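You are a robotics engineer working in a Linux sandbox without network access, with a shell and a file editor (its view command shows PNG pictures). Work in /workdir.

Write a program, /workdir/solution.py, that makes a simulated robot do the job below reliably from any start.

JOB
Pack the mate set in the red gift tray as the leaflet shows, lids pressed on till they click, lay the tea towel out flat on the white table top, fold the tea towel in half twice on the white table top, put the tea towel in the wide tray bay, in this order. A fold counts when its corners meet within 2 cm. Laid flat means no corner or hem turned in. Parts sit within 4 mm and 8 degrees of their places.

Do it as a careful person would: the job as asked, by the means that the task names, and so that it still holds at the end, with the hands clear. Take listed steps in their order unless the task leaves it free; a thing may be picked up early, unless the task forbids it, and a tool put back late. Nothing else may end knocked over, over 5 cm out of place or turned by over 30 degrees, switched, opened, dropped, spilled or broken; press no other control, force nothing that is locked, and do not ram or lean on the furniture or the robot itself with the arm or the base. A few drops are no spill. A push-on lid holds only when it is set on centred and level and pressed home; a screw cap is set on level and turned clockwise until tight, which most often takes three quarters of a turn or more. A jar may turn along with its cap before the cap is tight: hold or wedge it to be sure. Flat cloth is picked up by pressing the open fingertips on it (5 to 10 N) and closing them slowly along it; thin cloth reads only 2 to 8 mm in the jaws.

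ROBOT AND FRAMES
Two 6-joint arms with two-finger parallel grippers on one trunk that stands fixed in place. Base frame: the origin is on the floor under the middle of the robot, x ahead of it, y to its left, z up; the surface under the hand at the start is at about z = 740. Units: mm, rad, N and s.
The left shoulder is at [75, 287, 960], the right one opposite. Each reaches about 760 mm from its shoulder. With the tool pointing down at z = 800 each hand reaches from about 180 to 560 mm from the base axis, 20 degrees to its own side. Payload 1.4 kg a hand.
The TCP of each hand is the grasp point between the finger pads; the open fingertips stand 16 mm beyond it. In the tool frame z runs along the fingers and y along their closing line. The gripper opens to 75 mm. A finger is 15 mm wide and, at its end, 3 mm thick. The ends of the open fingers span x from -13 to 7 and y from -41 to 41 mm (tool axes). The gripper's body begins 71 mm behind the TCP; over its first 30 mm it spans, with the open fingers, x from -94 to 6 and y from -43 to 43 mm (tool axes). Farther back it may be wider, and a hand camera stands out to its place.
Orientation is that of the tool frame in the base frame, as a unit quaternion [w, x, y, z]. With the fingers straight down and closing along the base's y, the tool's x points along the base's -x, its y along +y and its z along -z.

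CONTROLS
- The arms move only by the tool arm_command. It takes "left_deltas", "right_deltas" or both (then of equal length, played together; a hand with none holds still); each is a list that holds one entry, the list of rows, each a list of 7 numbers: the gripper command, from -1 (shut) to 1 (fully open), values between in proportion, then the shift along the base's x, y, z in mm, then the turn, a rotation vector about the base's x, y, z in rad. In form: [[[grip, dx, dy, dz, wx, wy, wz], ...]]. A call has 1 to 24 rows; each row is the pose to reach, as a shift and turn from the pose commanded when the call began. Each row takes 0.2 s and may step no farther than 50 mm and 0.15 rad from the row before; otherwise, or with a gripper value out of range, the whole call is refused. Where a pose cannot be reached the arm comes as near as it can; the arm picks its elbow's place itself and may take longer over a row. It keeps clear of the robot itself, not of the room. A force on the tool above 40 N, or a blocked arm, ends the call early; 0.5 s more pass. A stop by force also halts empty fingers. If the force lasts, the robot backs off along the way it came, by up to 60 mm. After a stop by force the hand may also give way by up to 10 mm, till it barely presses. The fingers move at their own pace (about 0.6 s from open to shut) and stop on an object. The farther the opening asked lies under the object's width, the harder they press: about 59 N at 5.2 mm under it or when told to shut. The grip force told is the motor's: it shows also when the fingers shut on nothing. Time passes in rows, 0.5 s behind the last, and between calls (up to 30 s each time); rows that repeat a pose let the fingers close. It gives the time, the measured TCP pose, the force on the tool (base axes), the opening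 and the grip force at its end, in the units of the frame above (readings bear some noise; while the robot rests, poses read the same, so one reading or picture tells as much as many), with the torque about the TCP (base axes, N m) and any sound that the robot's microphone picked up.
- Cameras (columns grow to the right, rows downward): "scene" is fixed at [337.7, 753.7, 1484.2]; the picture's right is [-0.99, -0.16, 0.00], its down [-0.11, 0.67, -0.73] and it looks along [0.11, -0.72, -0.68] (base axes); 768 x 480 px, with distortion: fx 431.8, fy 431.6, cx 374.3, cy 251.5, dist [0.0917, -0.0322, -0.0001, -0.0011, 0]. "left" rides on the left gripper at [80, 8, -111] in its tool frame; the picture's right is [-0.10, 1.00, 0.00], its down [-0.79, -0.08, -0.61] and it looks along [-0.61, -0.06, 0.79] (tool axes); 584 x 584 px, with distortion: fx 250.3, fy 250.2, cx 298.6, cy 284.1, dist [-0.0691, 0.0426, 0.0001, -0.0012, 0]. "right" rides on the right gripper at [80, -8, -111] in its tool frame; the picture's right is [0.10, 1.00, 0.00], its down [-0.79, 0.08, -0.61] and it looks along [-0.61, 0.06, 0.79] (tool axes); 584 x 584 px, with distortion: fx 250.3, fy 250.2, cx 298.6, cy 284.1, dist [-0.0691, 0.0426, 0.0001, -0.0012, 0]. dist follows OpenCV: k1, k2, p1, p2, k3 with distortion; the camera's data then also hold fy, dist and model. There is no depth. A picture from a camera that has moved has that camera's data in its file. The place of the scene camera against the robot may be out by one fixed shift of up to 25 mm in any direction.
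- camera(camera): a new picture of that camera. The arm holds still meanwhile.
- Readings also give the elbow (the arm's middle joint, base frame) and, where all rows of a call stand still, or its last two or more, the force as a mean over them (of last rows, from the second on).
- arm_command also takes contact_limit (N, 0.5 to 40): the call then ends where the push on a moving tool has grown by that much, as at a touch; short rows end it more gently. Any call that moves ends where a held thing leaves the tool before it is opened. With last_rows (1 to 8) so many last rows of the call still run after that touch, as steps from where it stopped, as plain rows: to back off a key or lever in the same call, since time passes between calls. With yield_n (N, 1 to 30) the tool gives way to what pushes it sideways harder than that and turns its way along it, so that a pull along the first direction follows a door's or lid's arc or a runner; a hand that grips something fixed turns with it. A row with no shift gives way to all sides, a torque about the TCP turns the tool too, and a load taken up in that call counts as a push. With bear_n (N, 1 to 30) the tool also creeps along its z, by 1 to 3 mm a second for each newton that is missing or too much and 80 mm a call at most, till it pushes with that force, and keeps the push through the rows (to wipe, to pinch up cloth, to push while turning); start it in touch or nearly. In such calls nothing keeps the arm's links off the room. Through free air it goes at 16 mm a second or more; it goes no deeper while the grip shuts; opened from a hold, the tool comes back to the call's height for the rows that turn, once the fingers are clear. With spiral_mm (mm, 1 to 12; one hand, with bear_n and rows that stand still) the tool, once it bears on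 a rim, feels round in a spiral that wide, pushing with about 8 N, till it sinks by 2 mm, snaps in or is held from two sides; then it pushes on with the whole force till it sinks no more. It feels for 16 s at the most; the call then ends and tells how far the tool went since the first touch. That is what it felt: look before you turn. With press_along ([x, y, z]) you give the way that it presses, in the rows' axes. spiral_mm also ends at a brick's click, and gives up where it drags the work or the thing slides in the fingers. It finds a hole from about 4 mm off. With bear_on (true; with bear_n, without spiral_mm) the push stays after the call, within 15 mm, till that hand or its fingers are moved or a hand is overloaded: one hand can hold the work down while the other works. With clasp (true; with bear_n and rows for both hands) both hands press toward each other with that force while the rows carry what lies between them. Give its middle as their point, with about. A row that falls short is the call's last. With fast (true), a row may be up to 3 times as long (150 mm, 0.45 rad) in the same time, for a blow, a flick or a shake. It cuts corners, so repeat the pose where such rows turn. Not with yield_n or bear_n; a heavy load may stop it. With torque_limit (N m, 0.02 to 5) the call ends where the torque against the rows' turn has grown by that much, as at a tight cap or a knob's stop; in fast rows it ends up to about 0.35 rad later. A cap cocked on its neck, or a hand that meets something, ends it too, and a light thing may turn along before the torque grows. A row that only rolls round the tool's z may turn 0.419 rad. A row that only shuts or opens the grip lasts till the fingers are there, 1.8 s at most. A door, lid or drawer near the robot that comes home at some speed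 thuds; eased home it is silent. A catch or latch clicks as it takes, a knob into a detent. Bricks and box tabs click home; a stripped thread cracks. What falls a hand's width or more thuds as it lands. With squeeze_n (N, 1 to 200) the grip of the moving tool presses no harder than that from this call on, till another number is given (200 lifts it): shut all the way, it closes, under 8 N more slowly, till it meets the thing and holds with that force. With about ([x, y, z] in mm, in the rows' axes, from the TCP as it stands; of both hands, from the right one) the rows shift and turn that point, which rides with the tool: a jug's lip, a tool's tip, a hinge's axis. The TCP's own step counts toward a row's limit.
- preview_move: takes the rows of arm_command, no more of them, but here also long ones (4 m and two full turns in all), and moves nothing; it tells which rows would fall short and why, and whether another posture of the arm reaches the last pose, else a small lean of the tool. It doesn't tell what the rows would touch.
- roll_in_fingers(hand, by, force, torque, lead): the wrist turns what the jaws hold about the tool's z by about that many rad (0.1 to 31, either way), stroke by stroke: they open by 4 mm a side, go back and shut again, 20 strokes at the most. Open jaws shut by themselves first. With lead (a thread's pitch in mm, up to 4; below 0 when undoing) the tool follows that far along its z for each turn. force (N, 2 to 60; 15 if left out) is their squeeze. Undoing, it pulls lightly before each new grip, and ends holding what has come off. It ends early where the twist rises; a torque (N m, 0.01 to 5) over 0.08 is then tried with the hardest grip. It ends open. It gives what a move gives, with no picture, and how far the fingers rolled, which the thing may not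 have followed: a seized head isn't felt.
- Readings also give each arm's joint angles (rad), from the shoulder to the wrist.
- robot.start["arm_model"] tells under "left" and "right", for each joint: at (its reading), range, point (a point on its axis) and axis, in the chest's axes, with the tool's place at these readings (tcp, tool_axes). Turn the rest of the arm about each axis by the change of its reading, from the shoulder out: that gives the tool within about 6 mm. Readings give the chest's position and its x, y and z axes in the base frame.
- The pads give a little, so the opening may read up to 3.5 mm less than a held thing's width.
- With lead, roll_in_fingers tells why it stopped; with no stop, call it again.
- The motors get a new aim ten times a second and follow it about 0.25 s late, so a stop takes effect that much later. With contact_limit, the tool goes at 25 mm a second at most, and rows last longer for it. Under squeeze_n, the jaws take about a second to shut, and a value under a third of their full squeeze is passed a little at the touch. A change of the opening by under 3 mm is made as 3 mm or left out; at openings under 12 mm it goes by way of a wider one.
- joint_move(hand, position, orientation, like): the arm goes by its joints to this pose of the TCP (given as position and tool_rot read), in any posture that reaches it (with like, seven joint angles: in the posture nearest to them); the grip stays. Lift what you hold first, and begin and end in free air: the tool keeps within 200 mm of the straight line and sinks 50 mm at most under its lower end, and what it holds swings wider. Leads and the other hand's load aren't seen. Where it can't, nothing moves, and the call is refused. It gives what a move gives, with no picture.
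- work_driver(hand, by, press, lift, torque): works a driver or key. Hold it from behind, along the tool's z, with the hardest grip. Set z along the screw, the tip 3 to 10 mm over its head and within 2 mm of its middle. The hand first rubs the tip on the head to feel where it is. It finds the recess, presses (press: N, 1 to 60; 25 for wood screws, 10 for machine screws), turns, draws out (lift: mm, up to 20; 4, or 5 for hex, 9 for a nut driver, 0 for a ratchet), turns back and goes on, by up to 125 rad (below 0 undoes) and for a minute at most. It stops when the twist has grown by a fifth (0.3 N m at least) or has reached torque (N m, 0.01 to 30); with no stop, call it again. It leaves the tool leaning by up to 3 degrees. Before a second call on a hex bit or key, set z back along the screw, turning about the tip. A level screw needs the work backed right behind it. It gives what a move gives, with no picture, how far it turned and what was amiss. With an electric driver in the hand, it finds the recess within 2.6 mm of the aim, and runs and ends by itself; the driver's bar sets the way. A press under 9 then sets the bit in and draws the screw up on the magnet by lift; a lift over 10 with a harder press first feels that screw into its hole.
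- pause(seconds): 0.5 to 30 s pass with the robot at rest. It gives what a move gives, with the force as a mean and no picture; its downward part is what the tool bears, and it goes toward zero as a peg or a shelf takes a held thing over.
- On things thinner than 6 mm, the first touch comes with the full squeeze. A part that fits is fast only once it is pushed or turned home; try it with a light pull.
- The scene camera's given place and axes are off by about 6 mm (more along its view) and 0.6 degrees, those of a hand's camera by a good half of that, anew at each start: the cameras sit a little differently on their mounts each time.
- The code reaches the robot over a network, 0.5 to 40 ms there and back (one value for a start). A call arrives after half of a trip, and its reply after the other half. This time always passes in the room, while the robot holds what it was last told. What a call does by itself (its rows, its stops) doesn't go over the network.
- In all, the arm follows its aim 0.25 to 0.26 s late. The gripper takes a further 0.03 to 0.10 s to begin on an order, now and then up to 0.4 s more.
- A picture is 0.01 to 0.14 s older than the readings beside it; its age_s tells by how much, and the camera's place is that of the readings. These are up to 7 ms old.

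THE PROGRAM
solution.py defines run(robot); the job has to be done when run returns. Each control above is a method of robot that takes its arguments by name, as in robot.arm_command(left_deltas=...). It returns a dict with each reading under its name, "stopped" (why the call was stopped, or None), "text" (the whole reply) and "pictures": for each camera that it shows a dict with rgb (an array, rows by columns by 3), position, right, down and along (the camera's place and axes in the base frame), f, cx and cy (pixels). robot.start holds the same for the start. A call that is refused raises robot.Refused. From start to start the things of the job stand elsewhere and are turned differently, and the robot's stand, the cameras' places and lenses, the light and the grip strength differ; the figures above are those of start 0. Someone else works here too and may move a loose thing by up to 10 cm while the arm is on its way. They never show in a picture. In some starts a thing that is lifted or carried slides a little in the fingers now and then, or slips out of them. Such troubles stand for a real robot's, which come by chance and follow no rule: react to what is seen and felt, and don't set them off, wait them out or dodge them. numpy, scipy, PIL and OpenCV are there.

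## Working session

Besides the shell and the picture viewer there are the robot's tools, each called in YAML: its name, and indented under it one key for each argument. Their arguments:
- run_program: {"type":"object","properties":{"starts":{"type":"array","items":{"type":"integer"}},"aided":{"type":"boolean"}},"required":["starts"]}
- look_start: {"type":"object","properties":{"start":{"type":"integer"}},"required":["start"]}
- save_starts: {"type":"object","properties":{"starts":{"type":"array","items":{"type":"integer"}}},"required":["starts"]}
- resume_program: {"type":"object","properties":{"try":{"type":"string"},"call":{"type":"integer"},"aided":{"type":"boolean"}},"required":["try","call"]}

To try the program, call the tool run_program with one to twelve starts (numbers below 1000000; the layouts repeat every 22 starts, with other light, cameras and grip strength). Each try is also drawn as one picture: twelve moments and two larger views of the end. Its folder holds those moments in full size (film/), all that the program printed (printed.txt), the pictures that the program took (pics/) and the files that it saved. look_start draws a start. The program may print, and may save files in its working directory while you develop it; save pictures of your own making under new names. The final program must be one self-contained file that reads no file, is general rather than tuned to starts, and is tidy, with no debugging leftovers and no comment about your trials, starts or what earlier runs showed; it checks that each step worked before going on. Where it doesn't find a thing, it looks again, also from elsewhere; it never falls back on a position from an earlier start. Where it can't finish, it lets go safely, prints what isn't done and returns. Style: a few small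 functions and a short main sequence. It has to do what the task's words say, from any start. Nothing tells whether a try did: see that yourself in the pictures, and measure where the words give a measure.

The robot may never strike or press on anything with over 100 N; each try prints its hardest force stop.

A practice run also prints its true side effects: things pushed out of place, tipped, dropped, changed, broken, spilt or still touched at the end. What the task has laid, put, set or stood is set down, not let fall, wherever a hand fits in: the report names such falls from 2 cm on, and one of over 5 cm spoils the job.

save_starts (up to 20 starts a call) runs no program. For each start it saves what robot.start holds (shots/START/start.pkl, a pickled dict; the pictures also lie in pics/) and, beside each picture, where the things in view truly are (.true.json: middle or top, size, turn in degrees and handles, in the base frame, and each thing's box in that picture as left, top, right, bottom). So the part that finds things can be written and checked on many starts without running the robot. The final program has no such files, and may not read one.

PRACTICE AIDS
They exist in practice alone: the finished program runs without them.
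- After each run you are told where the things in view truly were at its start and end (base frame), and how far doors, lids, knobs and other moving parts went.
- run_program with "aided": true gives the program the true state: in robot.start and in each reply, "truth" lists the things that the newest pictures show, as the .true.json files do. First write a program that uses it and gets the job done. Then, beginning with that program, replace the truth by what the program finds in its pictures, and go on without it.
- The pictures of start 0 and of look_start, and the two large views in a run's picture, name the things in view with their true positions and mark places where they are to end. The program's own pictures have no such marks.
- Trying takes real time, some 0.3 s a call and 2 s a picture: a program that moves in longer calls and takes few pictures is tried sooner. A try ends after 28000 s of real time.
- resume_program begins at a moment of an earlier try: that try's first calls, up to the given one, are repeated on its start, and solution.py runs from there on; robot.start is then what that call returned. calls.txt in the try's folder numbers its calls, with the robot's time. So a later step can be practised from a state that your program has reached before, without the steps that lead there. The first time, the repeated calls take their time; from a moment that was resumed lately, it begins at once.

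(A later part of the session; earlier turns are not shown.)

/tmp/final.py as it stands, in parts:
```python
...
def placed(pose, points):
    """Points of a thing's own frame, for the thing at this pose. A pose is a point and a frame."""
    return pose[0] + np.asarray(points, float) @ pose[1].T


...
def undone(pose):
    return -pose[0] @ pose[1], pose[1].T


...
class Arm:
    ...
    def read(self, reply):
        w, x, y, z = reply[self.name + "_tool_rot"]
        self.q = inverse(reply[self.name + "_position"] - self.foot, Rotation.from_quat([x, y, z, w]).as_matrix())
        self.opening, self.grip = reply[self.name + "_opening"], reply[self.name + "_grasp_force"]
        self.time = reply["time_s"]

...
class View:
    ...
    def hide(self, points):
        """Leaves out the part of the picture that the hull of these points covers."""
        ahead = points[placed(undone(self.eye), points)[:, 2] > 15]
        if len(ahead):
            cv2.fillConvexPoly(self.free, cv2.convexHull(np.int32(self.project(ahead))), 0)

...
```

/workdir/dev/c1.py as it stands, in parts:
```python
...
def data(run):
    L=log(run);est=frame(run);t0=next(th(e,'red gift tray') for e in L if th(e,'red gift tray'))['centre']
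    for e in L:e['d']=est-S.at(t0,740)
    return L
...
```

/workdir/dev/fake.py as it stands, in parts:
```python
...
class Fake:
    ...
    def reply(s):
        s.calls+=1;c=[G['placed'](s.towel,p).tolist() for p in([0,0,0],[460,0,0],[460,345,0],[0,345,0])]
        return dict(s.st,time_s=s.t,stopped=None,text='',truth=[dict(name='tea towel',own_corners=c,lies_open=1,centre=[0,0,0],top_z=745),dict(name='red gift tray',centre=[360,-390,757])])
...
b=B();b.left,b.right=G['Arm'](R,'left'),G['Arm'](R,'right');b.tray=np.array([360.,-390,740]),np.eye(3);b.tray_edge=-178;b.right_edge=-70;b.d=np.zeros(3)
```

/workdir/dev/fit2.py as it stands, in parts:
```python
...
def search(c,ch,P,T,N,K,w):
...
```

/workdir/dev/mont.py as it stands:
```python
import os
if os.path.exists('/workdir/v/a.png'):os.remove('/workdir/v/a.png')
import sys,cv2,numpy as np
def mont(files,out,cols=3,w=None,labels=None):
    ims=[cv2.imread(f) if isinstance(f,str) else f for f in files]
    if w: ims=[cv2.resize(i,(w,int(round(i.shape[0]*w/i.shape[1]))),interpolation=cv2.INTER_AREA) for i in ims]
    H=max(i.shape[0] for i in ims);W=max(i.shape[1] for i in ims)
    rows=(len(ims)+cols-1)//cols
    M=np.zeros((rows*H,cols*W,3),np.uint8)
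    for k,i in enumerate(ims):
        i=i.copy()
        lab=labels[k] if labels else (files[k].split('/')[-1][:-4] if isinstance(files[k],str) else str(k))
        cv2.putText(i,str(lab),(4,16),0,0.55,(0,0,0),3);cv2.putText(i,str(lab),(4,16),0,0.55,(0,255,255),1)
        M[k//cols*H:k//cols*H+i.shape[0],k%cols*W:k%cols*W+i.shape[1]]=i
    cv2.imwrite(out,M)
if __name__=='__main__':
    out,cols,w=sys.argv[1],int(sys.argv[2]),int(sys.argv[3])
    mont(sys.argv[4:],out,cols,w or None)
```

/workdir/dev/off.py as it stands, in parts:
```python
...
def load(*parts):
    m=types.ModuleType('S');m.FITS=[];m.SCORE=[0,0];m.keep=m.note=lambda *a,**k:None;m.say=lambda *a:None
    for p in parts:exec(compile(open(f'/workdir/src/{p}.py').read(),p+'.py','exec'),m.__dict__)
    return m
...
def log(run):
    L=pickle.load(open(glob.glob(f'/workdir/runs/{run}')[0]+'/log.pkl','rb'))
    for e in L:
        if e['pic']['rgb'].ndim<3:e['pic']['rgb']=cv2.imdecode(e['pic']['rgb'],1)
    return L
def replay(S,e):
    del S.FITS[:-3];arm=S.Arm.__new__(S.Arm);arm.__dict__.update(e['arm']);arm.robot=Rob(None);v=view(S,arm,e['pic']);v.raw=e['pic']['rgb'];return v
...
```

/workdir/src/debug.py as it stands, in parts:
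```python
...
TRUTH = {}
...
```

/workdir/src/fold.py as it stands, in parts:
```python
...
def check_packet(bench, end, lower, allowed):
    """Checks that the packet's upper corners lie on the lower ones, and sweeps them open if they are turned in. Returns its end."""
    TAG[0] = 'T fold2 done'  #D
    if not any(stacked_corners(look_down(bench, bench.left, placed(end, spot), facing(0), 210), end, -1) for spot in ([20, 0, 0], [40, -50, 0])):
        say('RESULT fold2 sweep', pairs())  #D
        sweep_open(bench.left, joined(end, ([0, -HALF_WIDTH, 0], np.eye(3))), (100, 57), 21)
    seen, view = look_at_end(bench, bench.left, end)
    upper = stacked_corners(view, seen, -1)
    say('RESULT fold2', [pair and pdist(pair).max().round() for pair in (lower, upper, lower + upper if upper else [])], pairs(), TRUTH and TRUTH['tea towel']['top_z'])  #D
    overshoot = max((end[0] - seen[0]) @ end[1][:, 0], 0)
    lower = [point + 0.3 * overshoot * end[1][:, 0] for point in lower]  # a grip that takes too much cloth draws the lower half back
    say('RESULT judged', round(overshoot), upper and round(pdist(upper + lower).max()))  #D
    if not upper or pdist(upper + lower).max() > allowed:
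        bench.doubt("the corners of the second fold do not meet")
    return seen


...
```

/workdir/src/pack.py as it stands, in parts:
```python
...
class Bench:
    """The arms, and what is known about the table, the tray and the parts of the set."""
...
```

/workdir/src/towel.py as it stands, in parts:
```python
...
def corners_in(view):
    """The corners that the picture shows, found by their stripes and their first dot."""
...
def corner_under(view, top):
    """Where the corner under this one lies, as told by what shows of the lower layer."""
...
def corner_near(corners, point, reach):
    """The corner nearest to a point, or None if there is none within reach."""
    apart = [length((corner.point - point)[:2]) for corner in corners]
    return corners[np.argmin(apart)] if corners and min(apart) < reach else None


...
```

```bash
cd /workdir/dev; cat > t3.py <<'E'
from off import *
import re,os,sys
from c1 import data
S=load('core','vision','tray','parts','pack','towel')
for f in sorted(glob.glob('/workdir/runs/05[5-7]_start*/log.txt')):
    run=f.split('/')[3];T=open(f).read()
    if 'fold2 done' not in T:continue
    out=[]
    for i,e in enumerate(data(run)):
        m=re.search(r'PIC %d left T (aim|fold2 done) (\[\[.*\]\])'%i,T)
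        if not m:continue
        c=np.array(eval(m[2]))+e['d'];v=replay(S,e);top=c[1 if m[1]=='aim' else 3]
        k=S.corner_near(S.corners_in(v),top,60)
        out.append(m[1][:3]+':'+('-' if not k else 'TEO'[k.openness]+str(S.placed(S.undone(k[:2]),S.corner_under(v,k))[:2].round().astype(int).tolist())))
    print(run,*out,re.findall(r'RESULT fold2 .*?(03:.* max \d+)',T)[:1])
E
python3 t3.py; cat > ../src/x37.py <<'E'
PATIENCE = 5000
STOP = 930
class Stop(Exception): pass
_note = note
def note(reply, *a):
    _note(reply, *a)
    if reply['time_s'] > STOP: raise Stop()
_towel_view = towel_view
def pack_part(b, k): pass
def pack_straw(b): pass
Bench.survey = lambda *a: None
def towel_view(b, *a):
    view = _towel_view(b, *a)
    for name, r, h in (('green tin lid', 48, 22), ('green yerba tin', 48, 58)):
        if name in TRUTH:
            view.hide(np.array([TRUTH[name]['centre'] + b.d + [x, y, z] for x in (-r, r) for y in (-r, r) for z in (-h, h)]))
    return view
E
cat dry12.py; cat ../src/debug.py
```

```text
055_start1 aim:O[-6, 0] fol:O[-11, 0] ['03:[3,-4,0] 12:[13,5,3] 32:[11,15,9] max 21']
055_start11 aim:O[-10, 0] fol:O[-10, 0] ['03:[-4,-9,-1] 12:[14,10,0] 32:[14,-6,5] max 26']
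055_start16 aim:O[0, -5] fol:- fol:- []
055_start31 aim:O[-4, 0] fol:- fol:- []
055_start37 aim:- fol:E[0, -8] ['03:[21,7,-2] 12:[-5,26,2] 32:[-7,2,2] max 27']
055_start39 aim:O[-8, 0] fol:O[-8, 0] ['03:[1,-9,0] 12:[5,6,0] 32:[8,4,5] max 13']
055_start50 aim:O[0, 0] fol:O[-6, -11] ['03:[12,4,-1] 12:[3,-7,4] 32:[-7,3,8] max 15']
055_start73 aim:O[-4, 0] fol:O[-9, 0] ['03:[-3,-8,-3] 12:[7,3,1] 32:[7,5,4] max 9']
055_start76 aim:O[-5, 0] fol:O[-1, 0] ['03:[7,-2,-8] 12:[6,4,4] 32:[0,11,14] max 18']
055_start78 aim:O[0, 0] fol:O[0, -13] ['03:[17,3,-3] 12:[6,1,1] 32:[2,-12,6] max 21']
055_start8 aim:O[0, 0] fol:O[0, 0] ['03:[2,3,0] 12:[3,-9,3] 32:[4,-8,4] max 10']
057_start88 aim:E[-16, 0] fol:O[-12, 0] ['03:[-4,-13,-2] 12:[-6,29,1] 32:[17,8,3] max 39']
057_start89 aim:E[-5, 0] fol:O[-5, 0] ['03:[2,-6,-4] 12:[-8,21,1] 32:[11,16,14] max 25']
057_start90 aim:O[-12, 0] fol:O[-11, 0] ['03:[0,-9,2] 12:[-7,7,4] 32:[3,16,6] max 17']
057_start91 aim:O[-5, 0] fol:O[-3, 0] ['03:[2,-7,-3] 12:[5,6,1] 32:[5,3,3] max 10']
057_start92 aim:O[0, 0] fol:- fol:- []
057_start93 aim:O[-2, 0] fol:O[-2, 0] ['03:[1,0,-1] 12:[3,1,1] 32:[4,-2,7] max 8']
057_start94 aim:O[-12, 0] fol:- fol:- []
057_start95 aim:O[0, 0] fol:O[-5, 0] ['03:[-6,2,-3] 12:[-1,-4,2] 32:[1,3,6] max 10']
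057_start98 aim:O[0, 0] fol:O[0, -7] ['03:[14,0,-1] 12:[3,-1,3] 32:[-8,-5,9] max 14']
057_start99 aim:O[-14, 0] fol:O[-3, 0] ['03:[0,-11,-6] 12:[12,13,0] 32:[10,6,7] max 18']
from fake import *
np.set_printoptions(precision=1,suppress=True,linewidth=200)
G['STOP']=G['PATIENCE']=1e9
for te,tx,hi,tilt in ((-178,360,1.2,4),(-178,310,1,10),(-78,310,1.,34)):
    G['V']['high']=hi
    b=G['Bench'](G['Arm'](R,'left'),G['Arm'](R,'right'),(np.array([tx,te-212.5,740.]),np.eye(3)));b.d=np.zeros(3)
    G['BENCH'].append(b);G['TAG'][0]='T';G['say']('=====',te)
    R.towel=(at([208,b.right_edge+10],742),about(2,np.pi/2)@about(0,np.pi));R.size=(460,345)
    four=G['spread'](b,False);print('spread',[f[0] for f in four],R.t)
    old=G['stretch']
    def stretch(*a):
        r=old(*a);y=r[b.right];R.towel=(at([430,y-29],742),about(2,np.pi/2));R.size=(460,172)
        return {b.right:y,b.left:y+402}
    G['stretch']=stretch;G['table_edge']=lambda *a:te+705
    t,ex=G['first_fold'](b,[f.point for f in four[2:]]);print('fold1',t[0],G['heading'](t[1][:,0]),ex,R.t);G['stretch']=old
    o=G['shove']
    def shove(arm,end,*a,**k):
        m=o(arm,end,*a,**k);R.towel=G['joined'](G['joined'](m,G['undone'](end)),R.towel);print('  shove',end[0],'->',m[0],round(G['heading'](m[1][:,0])));return m
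    G['shove']=shove
    c=G['second_fold'](b,t,ex);print('fold2',c[0],G['heading'](c[1][:,0]),R.t);R.size=(230,172)
    G['park'](b.right,600)
    h=G['take_packet'](b,c);print('tilt',h,'tips',G['tips'](b.left))
    ot=G['travel']
    def travel(paths,*a,**k):
        for arm,p in paths.items():
            for q in p:
                B=G['placed'](q,G['HAND_BALLS'][:,:3]);r=G['HAND_BALLS'][:,3]
                rim=(np.hypot(np.maximum(np.abs(B[:,1]-te+4)-4,0),np.maximum(B[:,2]-775,0))-r).min()
                print('    ',q[0],q[1][:,2]*100,np.degrees(arm.joints(*q)).round(),'base',round(G['off_base'](q)),'low',round((B[:,2]-r).min()-740),'rim',round(rim))
        return ot(paths,*a,**k)
    G['travel']=travel
    e=G['trail_over_rim'](b,h);print('rim',e[0],G['heading'](e[1][:,0]),'bay',G['placed'](b.tray,G['BAY']),R.t);G['travel']=ot
    R.towel=G["joined"](e,(np.array([0,-86,0.]),np.eye(3)))
    try:G['draw_into_bay'](b,e)
    except G['Trouble'] as x:print(x)
    G['shove']=o;print(R.t)


import pickle, time, traceback
np.set_printoptions(precision=1, suppress=True, linewidth=200)
LOG = open("log.txt", "w")
PICS = []
FITS = []
SCORE = [0, 0]
TRUTH = {}
T0 = time.time()
def say(*a):
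    print(*a, file=LOG, flush=True)
def note(reply, rows, first, options):
    for arm, poses in rows.items():
        p, R = poses[min(first + 23, len(poses) - 1)]
        say(f"  t{reply['time_s']:.1f} r{time.time()-T0:.0f} {arm.name[0]} n{len(poses)}", p, 'e', arm.point - p, np.degrees(turn_vector(arm.frame @ R.T)), 'F', arm.force, 'op', arm.opening, options or '', reply['stopped'] or '')
    extra = [l for l in reply['text'].split('\n') if not l.startswith(('left_', 'right_', 'chest', 'time_s')) and 'joints allow' not in l]
    extra = [l[:110] for l in extra if 'stops so far' not in l]
    if extra: say('    >>', extra)
TAG = ['']
def keep(reply, name, arm=None, tag=''):
    tag = tag or TAG[0]; del FITS[:]
    p = reply['pictures'][name]
    for t in reply.get('truth') or []: TRUTH[t['name']] = t
    PICS.append(dict(cam=name, tag=tag, taken=reply.get('taken'), pic={k: (cv2.imencode('.png', np.array(p[k]))[1] if k == 'rgb' else p[k]) for k in p.keys()}, truth=reply.get('truth'),
        arm=arm and {k: v for k, v in arm.__dict__.items() if k != 'robot'}))
    t = TRUTH.get('tea towel')
    say('PIC', len(PICS) - 1, name, tag, *((np.array(t['own_corners']).astype(int).tolist(), t['lies_open'], t['top_z']) if t and (tag.startswith('T') or name == 'scene') else ()))
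def shot(robot, name, arm=None, tag='T'):
    keep(robot.camera(camera=name), name, arm, tag)
def corners():
    return np.array(TRUTH['tea towel']['own_corners'])
main = run
def run(robot):
    ROBOT.append(robot); TAG[0] = "cal"
    try:
        main(robot)
    except Exception:
        say(traceback.format_exc()); print(traceback.format_exc()[-150:])
    pickle.dump(PICS, open('log.pkl', 'wb'))
NAMES = {("tin", "green"): "green yerba tin", ("tin", "pink"): "pink sugar tin", ("tin", "orange"): "orange coffee tin", ("cup", "cup"): "wooden mate cup",
         ("lid", "green"): "green tin lid", ("lid", "pink"): "pink tin lid", ("lid", "orange"): "orange tin lid", "straw": "steel drinking straw"}
def true_miss(key):
    if NAMES[key] not in TRUTH: return ''
    t, tr = TRUTH[NAMES[key]], TRUTH['red gift tray']
    P = at(tr['centre'], 740), about(2, np.radians(wrap(tr['yaw'], 90)))
    goal = STRAW_SEAT[0] if key == 'straw' else at(RINGS[key[1]], SEAT_HEIGHTS[key[0]] + HEIGHTS[key[0]] / 2)
    return f"TRUE {placed(P, goal) - t['centre']} tilt {t['tilt']} tray {tr['centre'][:2]} {tr['yaw']}"
SCENES = np.array([[338, 754, 1484], [236, 1400, 1979], [-519, 797, 2226], [156, -425, 1776], [208, -835, 1928], [-326, 812, 2268], [331, 1068, 1771], [42, -158, 2112], [104, 756, 1421], [116, 385, 1684], [344, 506, 1565], [246, 730, 1453], [-216, 669, 1892], [68, 250, 2211], [-287, 766, 2322], [-362, -1708, 2275], [163, 761, 1502], [169, -710, 1705], [14, 1080, 1592], [42, -868, 2013], [-100, -1410, 1892], [262, -1164, 1674], [230, 790, 1944], [-216, 1721, 2261], [68, 263, 1856], [169, -256, 1815], [301, -577, 1696], [211, -574, 1701], [310, 1028, 1818], [230, -591, 1612], [183, -901, 1413], [209, 607, 1507], [78, 858, 1632], [-60, 1000, 2182], [78, -877, 1955], [-503, 854, 2146], [-17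, 392, 1730], [175, 710, 1536], [-796, -2533, 1814], [73, 913, 1107], [-88, -741, 2011], [-191, -1916, 2148], [206, 157, 1855], [47, -1097, 2282], [-57, -688, 2006], [210, 1340, 2052], [246, -659, 1699], [191, -666, 1669], [353, -789, 1476], [-367, 724, 2296], [272, 831, 1495], [-453, -2289, 2268], [206, 153, 1881], [137, -459, 1795], [84, 983, 2102], [209, 525, 1655], [-234, 802, 2319], [-367, 854, 2232], [-368, 715, 2312], [57, 17, 1876], [10, 113, 1872], [201, 18, 1944], [58, -972, 1889], [110, -1232, 1633], [-57, -74, 2174], [-540, -2348, 2329], [331, 800, 1409], [212, 870, 1959], [181, -193, 1905], [202, -807, 1555], [218, -547, 1707], [-649, -985, 1921], [406, 788, 1561], [222, 624, 1503], [67, -1156, 1634], [295, 513, 1618], [383, 639, 1395], [201, -73, 1840], [209, 781, 1435], [124, 96, 1889]])
ROBOT = []
def start_no():
    return int(length(SCENES - ROBOT[0].start['pictures']['scene']['position']).argmin())
def scene(tag):
    shot(ROBOT[0], 'scene', None, tag)
BENCH = []
V = {}
def begin(b):
    BENCH.append(b); TAG[0] = 'survey'
    if TRUTH: b.d = b.tray[0] - at(TRUTH['red gift tray']['centre'], TABLE)
def corners_truth():
    if 'tea towel' not in TRUTH: return ''
    c = corners(); return (pdist(c[:, :2]) - pdist([[0, 0], [465, 0], [465, 349], [0, 349]])).round().astype(int).tolist(), (c[:, 2] - 741).astype(int).tolist(), TRUTH['tea towel']['lies_open'], TRUTH['tea towel']['top_z']
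def pairs():
    if 'tea towel' not in TRUTH: return ''
    c = corners(); return ' '.join(f"{i}{j}:{(c[i] - c[j]).astype(int).tolist()}" for i, j in ((0, 3), (1, 2), (3, 2))).replace(', ', ',') + f' max {pdist(c).max():.0f}'
```

```bash
cd /workdir; cat dev/dry12.py; cat src/x37.py; cat src/main.py; cat src/fold.py
```

```text
from fake import *
np.set_printoptions(precision=1,suppress=True,linewidth=200)
G['STOP']=G['PATIENCE']=1e9
for te,tx,hi,tilt in ((-178,360,1.2,4),(-178,310,1,10),(-78,310,1.,34)):
    G['V']['high']=hi
    b=G['Bench'](G['Arm'](R,'left'),G['Arm'](R,'right'),(np.array([tx,te-212.5,740.]),np.eye(3)));b.d=np.zeros(3)
    G['BENCH'].append(b);G['TAG'][0]='T';G['say']('=====',te)
    R.towel=(at([208,b.right_edge+10],742),about(2,np.pi/2)@about(0,np.pi));R.size=(460,345)
    four=G['spread'](b,False);print('spread',[f[0] for f in four],R.t)
    old=G['stretch']
    def stretch(*a):
        r=old(*a);y=r[b.right];R.towel=(at([430,y-29],742),about(2,np.pi/2));R.size=(460,172)
        return {b.right:y,b.left:y+402}
    G['stretch']=stretch;G['table_edge']=lambda *a:te+705
    t,ex=G['first_fold'](b,[f.point for f in four[2:]]);print('fold1',t[0],G['heading'](t[1][:,0]),ex,R.t);G['stretch']=old
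    o=G['shove']
    def shove(arm,end,*a,**k):
        m=o(arm,end,*a,**k);R.towel=G['joined'](G['joined'](m,G['undone'](end)),R.towel);print('  shove',end[0],'->',m[0],round(G['heading'](m[1][:,0])));return m
    G['shove']=shove
    c=G['second_fold'](b,t,ex);print('fold2',c[0],G['heading'](c[1][:,0]),R.t);R.size=(230,172)
    G['park'](b.right,600)
    h=G['take_packet'](b,c);print('tilt',h,'tips',G['tips'](b.left))
    ot=G['travel']
    def travel(paths,*a,**k):
        for arm,p in paths.items():
            for q in p:
                B=G['placed'](q,G['HAND_BALLS'][:,:3]);r=G['HAND_BALLS'][:,3]
                rim=(np.hypot(np.maximum(np.abs(B[:,1]-te+4)-4,0),np.maximum(B[:,2]-775,0))-r).min()
                print('    ',q[0],q[1][:,2]*100,np.degrees(arm.joints(*q)).round(),'base',round(G['off_base'](q)),'low',round((B[:,2]-r).min()-740),'rim',round(rim))
        return ot(paths,*a,**k)
    G['travel']=travel
    e=G['trail_over_rim'](b,h);print('rim',e[0],G['heading'](e[1][:,0]),'bay',G['placed'](b.tray,G['BAY']),R.t);G['travel']=ot
    R.towel=G["joined"](e,(np.array([0,-86,0.]),np.eye(3)))
    try:G['draw_into_bay'](b,e)
    except G['Trouble'] as x:print(x)
    G['shove']=o;print(R.t)
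PATIENCE = 5000
STOP = 930
class Stop(Exception): pass
_note = note
def note(reply, *a):
    _note(reply, *a)
    if reply['time_s'] > STOP: raise Stop()
_towel_view = towel_view
def pack_part(b, k): pass
def pack_straw(b): pass
Bench.survey = lambda *a: None
def towel_view(b, *a):
    view = _towel_view(b, *a)
    for name, r, h in (('green tin lid', 48, 22), ('green yerba tin', 48, 58)):
        if name in TRUTH:
            view.hide(np.array([TRUTH[name]['centre'] + b.d + [x, y, z] for x in (-r, r) for y in (-r, r) for z in (-h, h)]))
    return view


# ---------------------------------------------------------------- the job

def set_up(robot):
    """Learns the errors of both arms from the tray, and does it again if the tray was moved meanwhile."""
    left, right = Arm(robot, "left"), Arm(robot, "right")
    for _ in range(3):
        tray = calibrate(right)
        park(right, 600)
        calibrate(left, tray)
        park(left)
        seen = find_tray(look_from(right, tray[0] + [-70, 0, 250], 0, 0), tray[0])
        if seen and length((seen[0] - tray[0])[:2]) < 15:
            return Bench(left, right, tray)
    raise Trouble("the tray is not found")


def do(step, bench, *arguments):
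    """Runs one step of the job, and tells if it cannot be finished."""
    try:
        step(bench, *arguments)
    except (Trouble, bench.right.robot.Refused) as trouble:
        say('RESULT NOT DONE', trouble)  #D
        print(f"Not done: {trouble}.")


def run(robot):
    try:
        bench = set_up(robot)
    except Trouble as trouble:
        print(f"Nothing is done: {trouble}.")
        return
    begin(bench)  #D
    do(Bench.survey, bench, PARTS)
    for key in PARTS:
        do(pack_part, bench, key)
    do(pack_straw, bench)
    do(pack_towel, bench)
    park(bench.left)
    park(bench.right)


# ---------------------------------------------------------------- folding the towel

FOLD_WAY = [((440, 440), 320, 55), *[((505, 505), 375, 60)] * 3, ((505, 510), 345, 60), ((485, 499), 325, 60), ((445, 459), 315, 58),
            ((400, 414), 298, 55), ((350, 364), 270, 50), ((315, 325), 240, 45), ((302, 302), 205, 40), ((308, 308), 170, 35),
            ((335, 335), 130, 22, 12), ((358, 358), 88, 12, 26), ((385, 368), 48, 6, 30)]
TURN_WAY = [(0.06, 55, 15), (0.2, 110, 0), (0.36, 165, -5), (0.5, 190, -10), (0.64, 165, -15), (0.8, 110, -25), (0.92, 62, -42),
            (0.98, 34, -52), (1, 22, -52)]
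HALF_WIDTH = TOWEL[1] / 4  # of the folded towel
GRIP_ASIDE = 14.0  # the end is gripped this much nearer to its loose corners than to its crease


def end_pose(point, inward):
    """An end of the folded towel: the middle of its hem, with x pointing inward at this heading."""
    return at(point, CLOTH), about(2, np.radians(inward))


def other_end(end):
    return joined(end, (np.array([TOWEL[0] + 5, 0, 0]), about(2, np.pi)))


def pitched(arm, point, frame, pitch, lean=0):
    """The hand's pose with its fingertips at a point, leaning outward and swung forward by as much of this pitch as it can."""
    frames = [about(0, -np.radians(lean * arm.side)) @ about(1, -np.radians(angle)) @ frame for angle in np.arange(pitch, -12, -4)]
    poses = [pose for pose in (tip_at(point, frame) for frame in frames) if arm.reaches(*pose, 0.03) and off_base(pose) > 8]
    return poses[0] if poses else reachable(arm, point, frames[0])


def carry(sides, frames, way, step, within=30):
    """Takes both hands side by side along a way of ((the right hand's x, the left hand's x), height over the table, pitch, lean)."""
    travel({arm: [pitched(arm, np.array([xs[arm.side > 0], y, TABLE + z]), frames[arm], *angles) for xs, z, *angles in way]
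            for arm, y in sides.items()}, step, within)


def fold_over(bench, far_corners):
    """Lifts the towel by its far corners, lays its lower half down and draws the upper half over it. Returns its left end."""
    arms = [bench.right, bench.left]
    TAG[0] = 'T far'  #D
    yaws = take_edge(bench, [(point, toward(angle)) for point, angle in zip(far_corners, (-45, 45))])
    if None in yaws.values():
        raise Trouble("the towel's corners could not be pinched")
    frames = {arm: facing(yaws[arm], -np.degrees(np.arcsin(arm.frame[2, 0]))) for arm in arms}
    carry({arm: tips(arm)[1] for arm in arms}, frames, [([min(tips(arm)[0], 515) for arm in arms], 50, 18), ((480, 480), 130, 38)], 30, 40)
    sides = stretch(bench, {arm: about(1, -0.7) @ frames[arm] for arm in arms}, bench.tray_edge + 150)
    if not sides or sides[bench.left] - sides[bench.right] > DIAGONAL:
        raise Trouble("the towel is not held by its long edge")
    carry(sides, frames, FOLD_WAY, 18)
    TAG[0] = 'T fold1 aim'  #D
    right, left = (lower_hem(View(arm), tips(arm), arm.side) for arm in arms)
    say('RESULT hems', right and round(right), left and round(left), (corners()[:, :2] + bench.d[:2]).astype(int).tolist() if TRUTH else '')  #D
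    right, left = right or (left or 428) + 20, left or (right or 448) - 20
    sides = {arm: y + 0.45 * (right - left - 5) for arm, y in sides.items()}
    carry(sides, frames, [((right - 19, left - 27), 30, 5, 10), ((right - 11, left - 19), 12, 0, 0)], 12, 4)
    inward = heading(tips(bench.right) - tips(bench.left))
    end = end_pose(tips(bench.left) - 33 * toward(inward) - 70 * toward(inward + 90), inward)
    outward = sideways(arms)
    stroke(smooth_out(outward), outward)
    release(bench, *arms)
    park(bench.right)
    return end


def look_at_end(bench, arm, end, height=CLOTH + 6):
    """An end of the folded towel as the hand sees it from above, and the picture."""
    for above, inside in ((210, 20), (270, 60)):
        view = look_down(bench, arm, placed(end, [inside, 0, 0]), facing(0), above)
        if seen := end_near(view, end, height):
            return seen, view
    raise Trouble("the folded towel is not where it should be")


def stacked_corners(view, end, side):
    """The top corner at one side of an end and the corner under it; nothing if the top corner does not lie open."""
    top = corner_near(corners_in(view), placed(end, [0, side * HALF_WIDTH, 0]), 60)
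    return [top.point, corner_under(view, top)] if top and top.openness == OPEN else []


def first_fold(bench, far_corners, allowed):
    """Folds the towel lengthwise and checks its corners. Returns its left end and how far the lower layer sticks out there."""
    end, seen = fold_over(bench, far_corners), []
    TAG[0] = 'T fold1 check'  #D
    for side, guess in ((-1, other_end(end)), (1, end)):
        end, view = look_at_end(bench, bench.left, guess)
        seen += [pair] if (pair := stacked_corners(view, end, side)) else []
    say('RESULT fold1', [pdist(pair).round().tolist() for pair in seen], pairs())  #D
    if len(seen) < 2 or max(length(top - under) for top, under in seen) > allowed - 2:
        bench.doubt("the corners of the first fold do not meet")
    return end, sum((top - under) @ end[1][:, 0] for top, under in seen)


def shove(arm, end, press, goal, gap=70, push=3):
    """Presses the open fingertips on a spot of the folded towel and slides its end to a goal. Returns where the end should then be."""
    swing, shift = wrap(heading(goal[1][:, 0]) - heading(end[1][:, 0])), placed(goal, press) - placed(end, press)
    arm.gap, spot = gap, {arm: pinch_pose(arm, placed(end, press), -swing * 2 / 3, 0)}
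    travel(hover(spot, [80, 32]), 40, 8)
    play(hover(spot, [18, 10, 6, 6, 6]), pushes=[0, 0, 1, push, push])
    start, frame = tips(arm), arm.frame
    for attempt in range(3):
        miss = at(start + shift - tips(arm), 0)
        if attempt and length(miss) < 3.5:
            break
        shares = np.r_[np.linspace(0, 1, 2 + int(max(length(miss) / 18, abs(swing) / 6 * (attempt == 0))))[1:], 1, 1]
        play({arm: [reachable(arm, at(tips(arm) + share * (miss + (4 + 3 * attempt) * unit(miss)), start[2]),
                              about(2, np.radians(swing * max(share, attempt > 0))) @ frame) for share in shares]}, pushes=push)
        say('shove', shift, round(swing), 'miss', tips(arm) - start - shift, round(wrap(yaw_of(arm.frame) - yaw_of(frame) - swing)))  #D
    turned = about(2, np.radians(yaw_of(arm.frame) - yaw_of(frame)))
    end = joined((at(tips(arm) - turned @ start, 0), turned), end)
    ease(arm)
    raise_hands([arm])
    return end


def slide_out(bench, end, overhang):
    """Slides the folded towel until its left end overhangs the table by this much. Returns that end."""
    for attempt in range(5):
        TAG[0] = 'T slide'  #D
        end, view = look_at_end(bench, bench.left, end)
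        bench.table_edge = bench.table_edge or table_edge(view, end[0] + [0, 130, 0], 170)
        hem = np.array([end[0][0] if attempt else 305, bench.table_edge + overhang, CLOTH])
        way = hem[1] - end[0][1]
        say('RESULT edge', round(bench.table_edge - bench.tray_edge, 1), 'way', round(way), pairs())  #D
        if abs(way) < 3.5 + attempt or attempt == 4:
            return end
        goal = end_pose(hem + [0, way / 40, 0], heading(other_end(end)[0] + [0, way, 0] - hem))
        end = shove(bench.left, end, [100 if way > 0 else 365, 0, 0], goal, push=3 + 2 * (attempt > 0 and abs(way) > 40))


def slant(lean, tilt, yaw):
    """Fingers that lean across their jaws, tips toward the robot's right."""
    return about(2, np.radians(yaw)) @ about(0, -np.radians(lean)) @ facing(0, tilt)


def grip_overhang(bench, hem, yaw, low):
    """Grips all layers of an edge that overhangs the table, one finger coming from this far below.

    Returns the grip's depth and the hand's tilt, or None."""
    def rows(way):
        return {arm: [tip_at(at(hem + out * toward(yaw + 90), TABLE + z) - gap / 2 * frame[:, 1], frame) for out, z, gap in way]}

    arm, depth = bench.left, np.clip(hem[1] - bench.table_edge - 4, 12, 20)
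    options = sorted(product((35, 30), range(4, 41, 3)), key=lambda pair: pair[1] - 2 * pair[0])
    lean, tilt = next((pair for pair in options if arm.reaches(*tip_at(at(hem - [0, 10, 0], TABLE + 40), slant(*pair, yaw)), 0.03)), options[-1])
    arm.gap, frame = 75, slant(lean, tilt, yaw)
    travel(rows([(22, 70, 75), (22, 10 - low, 75), (10, -low, 75)]), 30, 5)
    travel(rows([(-depth, -low, 75)]), 10, 4)
    TAG[0] = 'T under'; View(arm)  #D
    way = np.c_[-depth - np.array([0, 0, 0, 1, 3, 5, 6, 6, 6, 6]), [*np.linspace(7 - low, 16, 6), 16, 16, 16, 16], [66, 56, 46, 36, 26, 14, 0, 0, 0, 0]]
    play(rows(way), {arm: way[:, 2]})
    say('RESULT held', arm.opening, lean, tilt, 'depth', round(depth), 'yaw', round(yaw)); TAG[0] = 'T held'; View(arm)  #D
    if has_cloth(arm):
        return depth + 6, tilt
    arm.gap = 75
    travel({arm: [arm.pose()] * 3 + rows([(22, 0, 75), (22, 70, 75)])[arm]}, 15, 20)
    return None


def draw_out(arm, outward):
    """Opens a hand that leans on an edge of the towel, and draws its lower finger out from under it."""
    point, upper = tips(arm), arm.frame[:, 1] * np.sign(arm.frame[2, 1])
    way = [(13, 0, 0), (22, 4, 0), (28, 14, 0), (28, 26, 2), (28, 38, 10), (28, 46, 30)]
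    play({arm: [tip_at(point + gap / 2 * upper + out * outward + z * UP, arm.frame) for gap, out, z in way]}, {arm: [gap for gap, *_ in way]})
    raise_hands([arm])


def second_fold(bench, left_end, excess, allowed):
    """Takes the left end where it overhangs the table and turns it over onto the right end. Returns that end."""
    arm = bench.left
    for _ in range(3):
        left_end = slide_out(bench, left_end, 18.5 - 0.25 * excess)
        TAG[0] = 'T aim'  #D
        end, view = look_at_end(bench, arm, other_end(left_end))
        if grip := grip_overhang(bench, placed(left_end, [0, GRIP_ASIDE, 0]), heading(left_end[1][:, 0]) + 90, 27):
            turn_over(arm, left_end, end, grip[0] + 0.8 * excess, grip[1])
            top, under = stacked_corners(view, end, -1) or [placed(end, [0, -HALF_WIDTH, 0])] * 2
            return check_packet(bench, end, [top, under + max(excess, 0) * end[1][:, 0]], allowed)
    raise Trouble("the towel's end could not be gripped")


def turn_over(arm, held_end, end, depth, tilt):
    """Takes the held end of the towel in an arc onto its other end, and lets it go."""
    yaws = heading(held_end[1][:, 0]) + 90, heading(end[1][:, 0]) - 90
    start, goal = tips(arm), placed(end, [depth - 14, 2 - GRIP_ASIDE, 0])
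    way = [tip_at(at(start + share * (goal - start), TABLE + z), slant(lean, tilt, yaws[0] + share * (yaws[1] - yaws[0]))) for share, z, lean in TURN_WAY]
    travel({arm: way[:7]}, 20, 30)
    TAG[0] = 'T arc low'; View(arm)  #D
    travel({arm: way[7:]}, 12, 4)
    TAG[0] = 'T arc laid'; View(arm); say('RESULT laid2', pairs())  #D
    if not has_cloth(arm):
        raise Trouble("the towel slipped")
    draw_out(arm, -end[1][:, 0])


def check_packet(bench, end, lower, allowed):
    """Checks that the packet's upper corners lie on the lower ones, and sweeps them open if they are turned in. Returns its end."""
    TAG[0] = 'T fold2 done'  #D
    if not any(stacked_corners(look_down(bench, bench.left, placed(end, spot), facing(0), 210), end, -1) for spot in ([20, 0, 0], [40, -50, 0])):
        say('RESULT fold2 sweep', pairs())  #D
        sweep_open(bench.left, joined(end, ([0, -HALF_WIDTH, 0], np.eye(3))), (100, 57), 21)
    seen, view = look_at_end(bench, bench.left, end)
    upper = stacked_corners(view, seen, -1)
    say('RESULT fold2', [pair and pdist(pair).max().round() for pair in (lower, upper, lower + upper if upper else [])], pairs(), TRUTH and TRUTH['tea towel']['top_z'])  #D
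    overshoot = max((end[0] - seen[0]) @ end[1][:, 0], 0)
    lower = [point + 0.3 * overshoot * end[1][:, 0] for point in lower]  # a grip that takes too much cloth draws the lower half back
    say('RESULT judged', round(overshoot), upper and round(pdist(upper + lower).max()))  #D
    if not upper or pdist(upper + lower).max() > allowed:
        bench.doubt("the corners of the second fold do not meet")
    return seen


# ---------------------------------------------------------------- the folded towel's way into the bay

PACKET_MIDDLE, BAY_HALF = np.array([113.0, 0, 0]), np.array([145, 117])
SWING_WAY = [(20, 2, 26, -6, 25), (80, -8, 34, -27, 12), (138, -48, 38, -52, 0), (176, -115, 38, -78, 0), (182, -190, 38, -103, 0),
             (158, -265, 38, -125, 0), (110, -360, 38, -145, 0)]
RIM_WAY = (-150, 50), (-60, 85), (15, 98), (80, 88), (145, 62)


def take_packet(bench, end):
    """Slides the packet until its crease overhangs the table, and grips it there. Returns the hand's tilt."""
    for attempt in range(8):
        crease = placed(end, 2 * PACKET_MIDDLE)
        way = bench.table_edge + 27 - crease[1]
        say('RESULT crease', 'way', round(way), round(heading(end[1][:, 0])), pairs())  #D
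        if abs(way) > 5 + attempt:
            end = shove(bench.left, end, PACKET_MIDDLE, end_pose(end[0] + [0, way, 0], 90), push=5)
        elif grip := grip_overhang(bench, crease, heading(end[1][:, 0]) - 90, 21):
            return grip[1]
        TAG[0] = 'T turned'  #D
        end, _ = look_at_end(bench, bench.left, end)
    raise Trouble("the folded towel's crease could not be gripped")


def trail_over_rim(bench, tilt):
    """Swings the packet round by its crease and trails it into the bay until only its hems lie on the rim. Returns its end."""
    def pose(point, yaw=-180, lean=0):
        return reachable(arm, point, slant(lean, tilt * lean / 35, max(yaw, arm.bearing(point) - 108)))

    arm, start, x = bench.left, tips(bench.left), np.clip(315 - bench.tray[0][0], -30, 10)
    swing = [pose(at(start + [dx, dy, 0], TABLE + z), *angles) for dx, dy, z, *angles in SWING_WAY]
    way = [pose(placed(bench.tray, [x, TRAY_HALF[1] - inside, z])) for inside, z in RIM_WAY]
    travel({arm: swing + way[:1]}, 18, 30)
    TAG[0] = 'T carried'; scene('carried'); say('RESULT carried', pairs())  #D
    if not has_cloth(arm):
        raise Trouble("the towel slipped")
    travel({arm: way[1:]}, 15, 10)
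    TAG[0] = 'T on rim'; scene('rim'); say('RESULT on rim', pairs(), tips(arm) - bench.tray[0], arm.frame[:, 2])  #D
    point = tips(arm)
    fingers({arm: 40}, 5)
    sweep({arm: [point + [0, 10, 15], point + [0, 40, 60]]}, {arm: arm.frame}, 15, 30)
    sweep({arm: [point + [0, 200, 150]]}, {arm: facing(-100)}, 40, 50)
    park(arm)
    return end_pose(placed(bench.tray, [x, TRAY_HALF[1] + 25, 0]), heading(-bench.tray[1][:, 1]))


def draw_into_bay(bench, end):
    """Slides the packet off the rim and turns it, so that it lies lengthwise in the middle of the bay."""
    arm, bay = bench.right, joined(bench.tray, (at(BAY, 2), np.eye(3)))
    goal = joined(bay, (PACKET_MIDDLE, about(2, np.pi)))
    for attempt in range(5):
        TAG[0] = 'T bay look'  #D
        end, _ = look_at_end(bench, arm, end, CLOTH + (10 if attempt else 28))
        outline = placed(undone(bay), placed(end, [(x, y, 0) for x in (0, TOWEL[0] / 2) for y in (-HALF_WIDTH, HALF_WIDTH)]))[:, :2]
        room = (BAY_HALF - np.abs(outline)).min()
        say('RESULT bay', outline.mean(0), round(heading(end[1][:, 0])), 'room', round(room), pairs(), TRUTH and TRUTH['tea towel']['top_z'])  #D
        if room > 17 - 7 * attempt:
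            TRUTH and say('RESULT place', (corners() + bench.d - placed(bench.tray, BAY)).astype(int).tolist()); scene('place')  #D
            return
        end = between(end, shove(arm, end, PACKET_MIDDLE + [np.clip(outline[:, 1].mean() - 40, 0, 60), 0, 0], goal, gap=56, push=4), 0.6)
    raise Trouble("the towel does not lie in the bay")


def pack_towel(bench):
    """Spreads, folds and packs the towel, and begins again if a step fails.

    The first tries allow the corners less than their 20 mm, since the pictures do not show all layers."""
    for attempt in range(16):
        allowed = min(14.5 + attempt / 2, 20)
        try:
            far_corners = [corner.point for corner in spread(bench, heaped=not attempt)[2:]]
            end = second_fold(bench, *first_fold(bench, far_corners, allowed), allowed)
            with suppress(Trouble):
                bench.find_tray_again()
            park(bench.right, 600)
            return draw_into_bay(bench, trail_over_rim(bench, take_packet(bench, end)))
        except Trouble as trouble:
            say('RESULT trouble', trouble)  #D
            release(bench, bench.right, bench.left)
            if bench.late:
                raise
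    raise Trouble("the towel is not packed")
```

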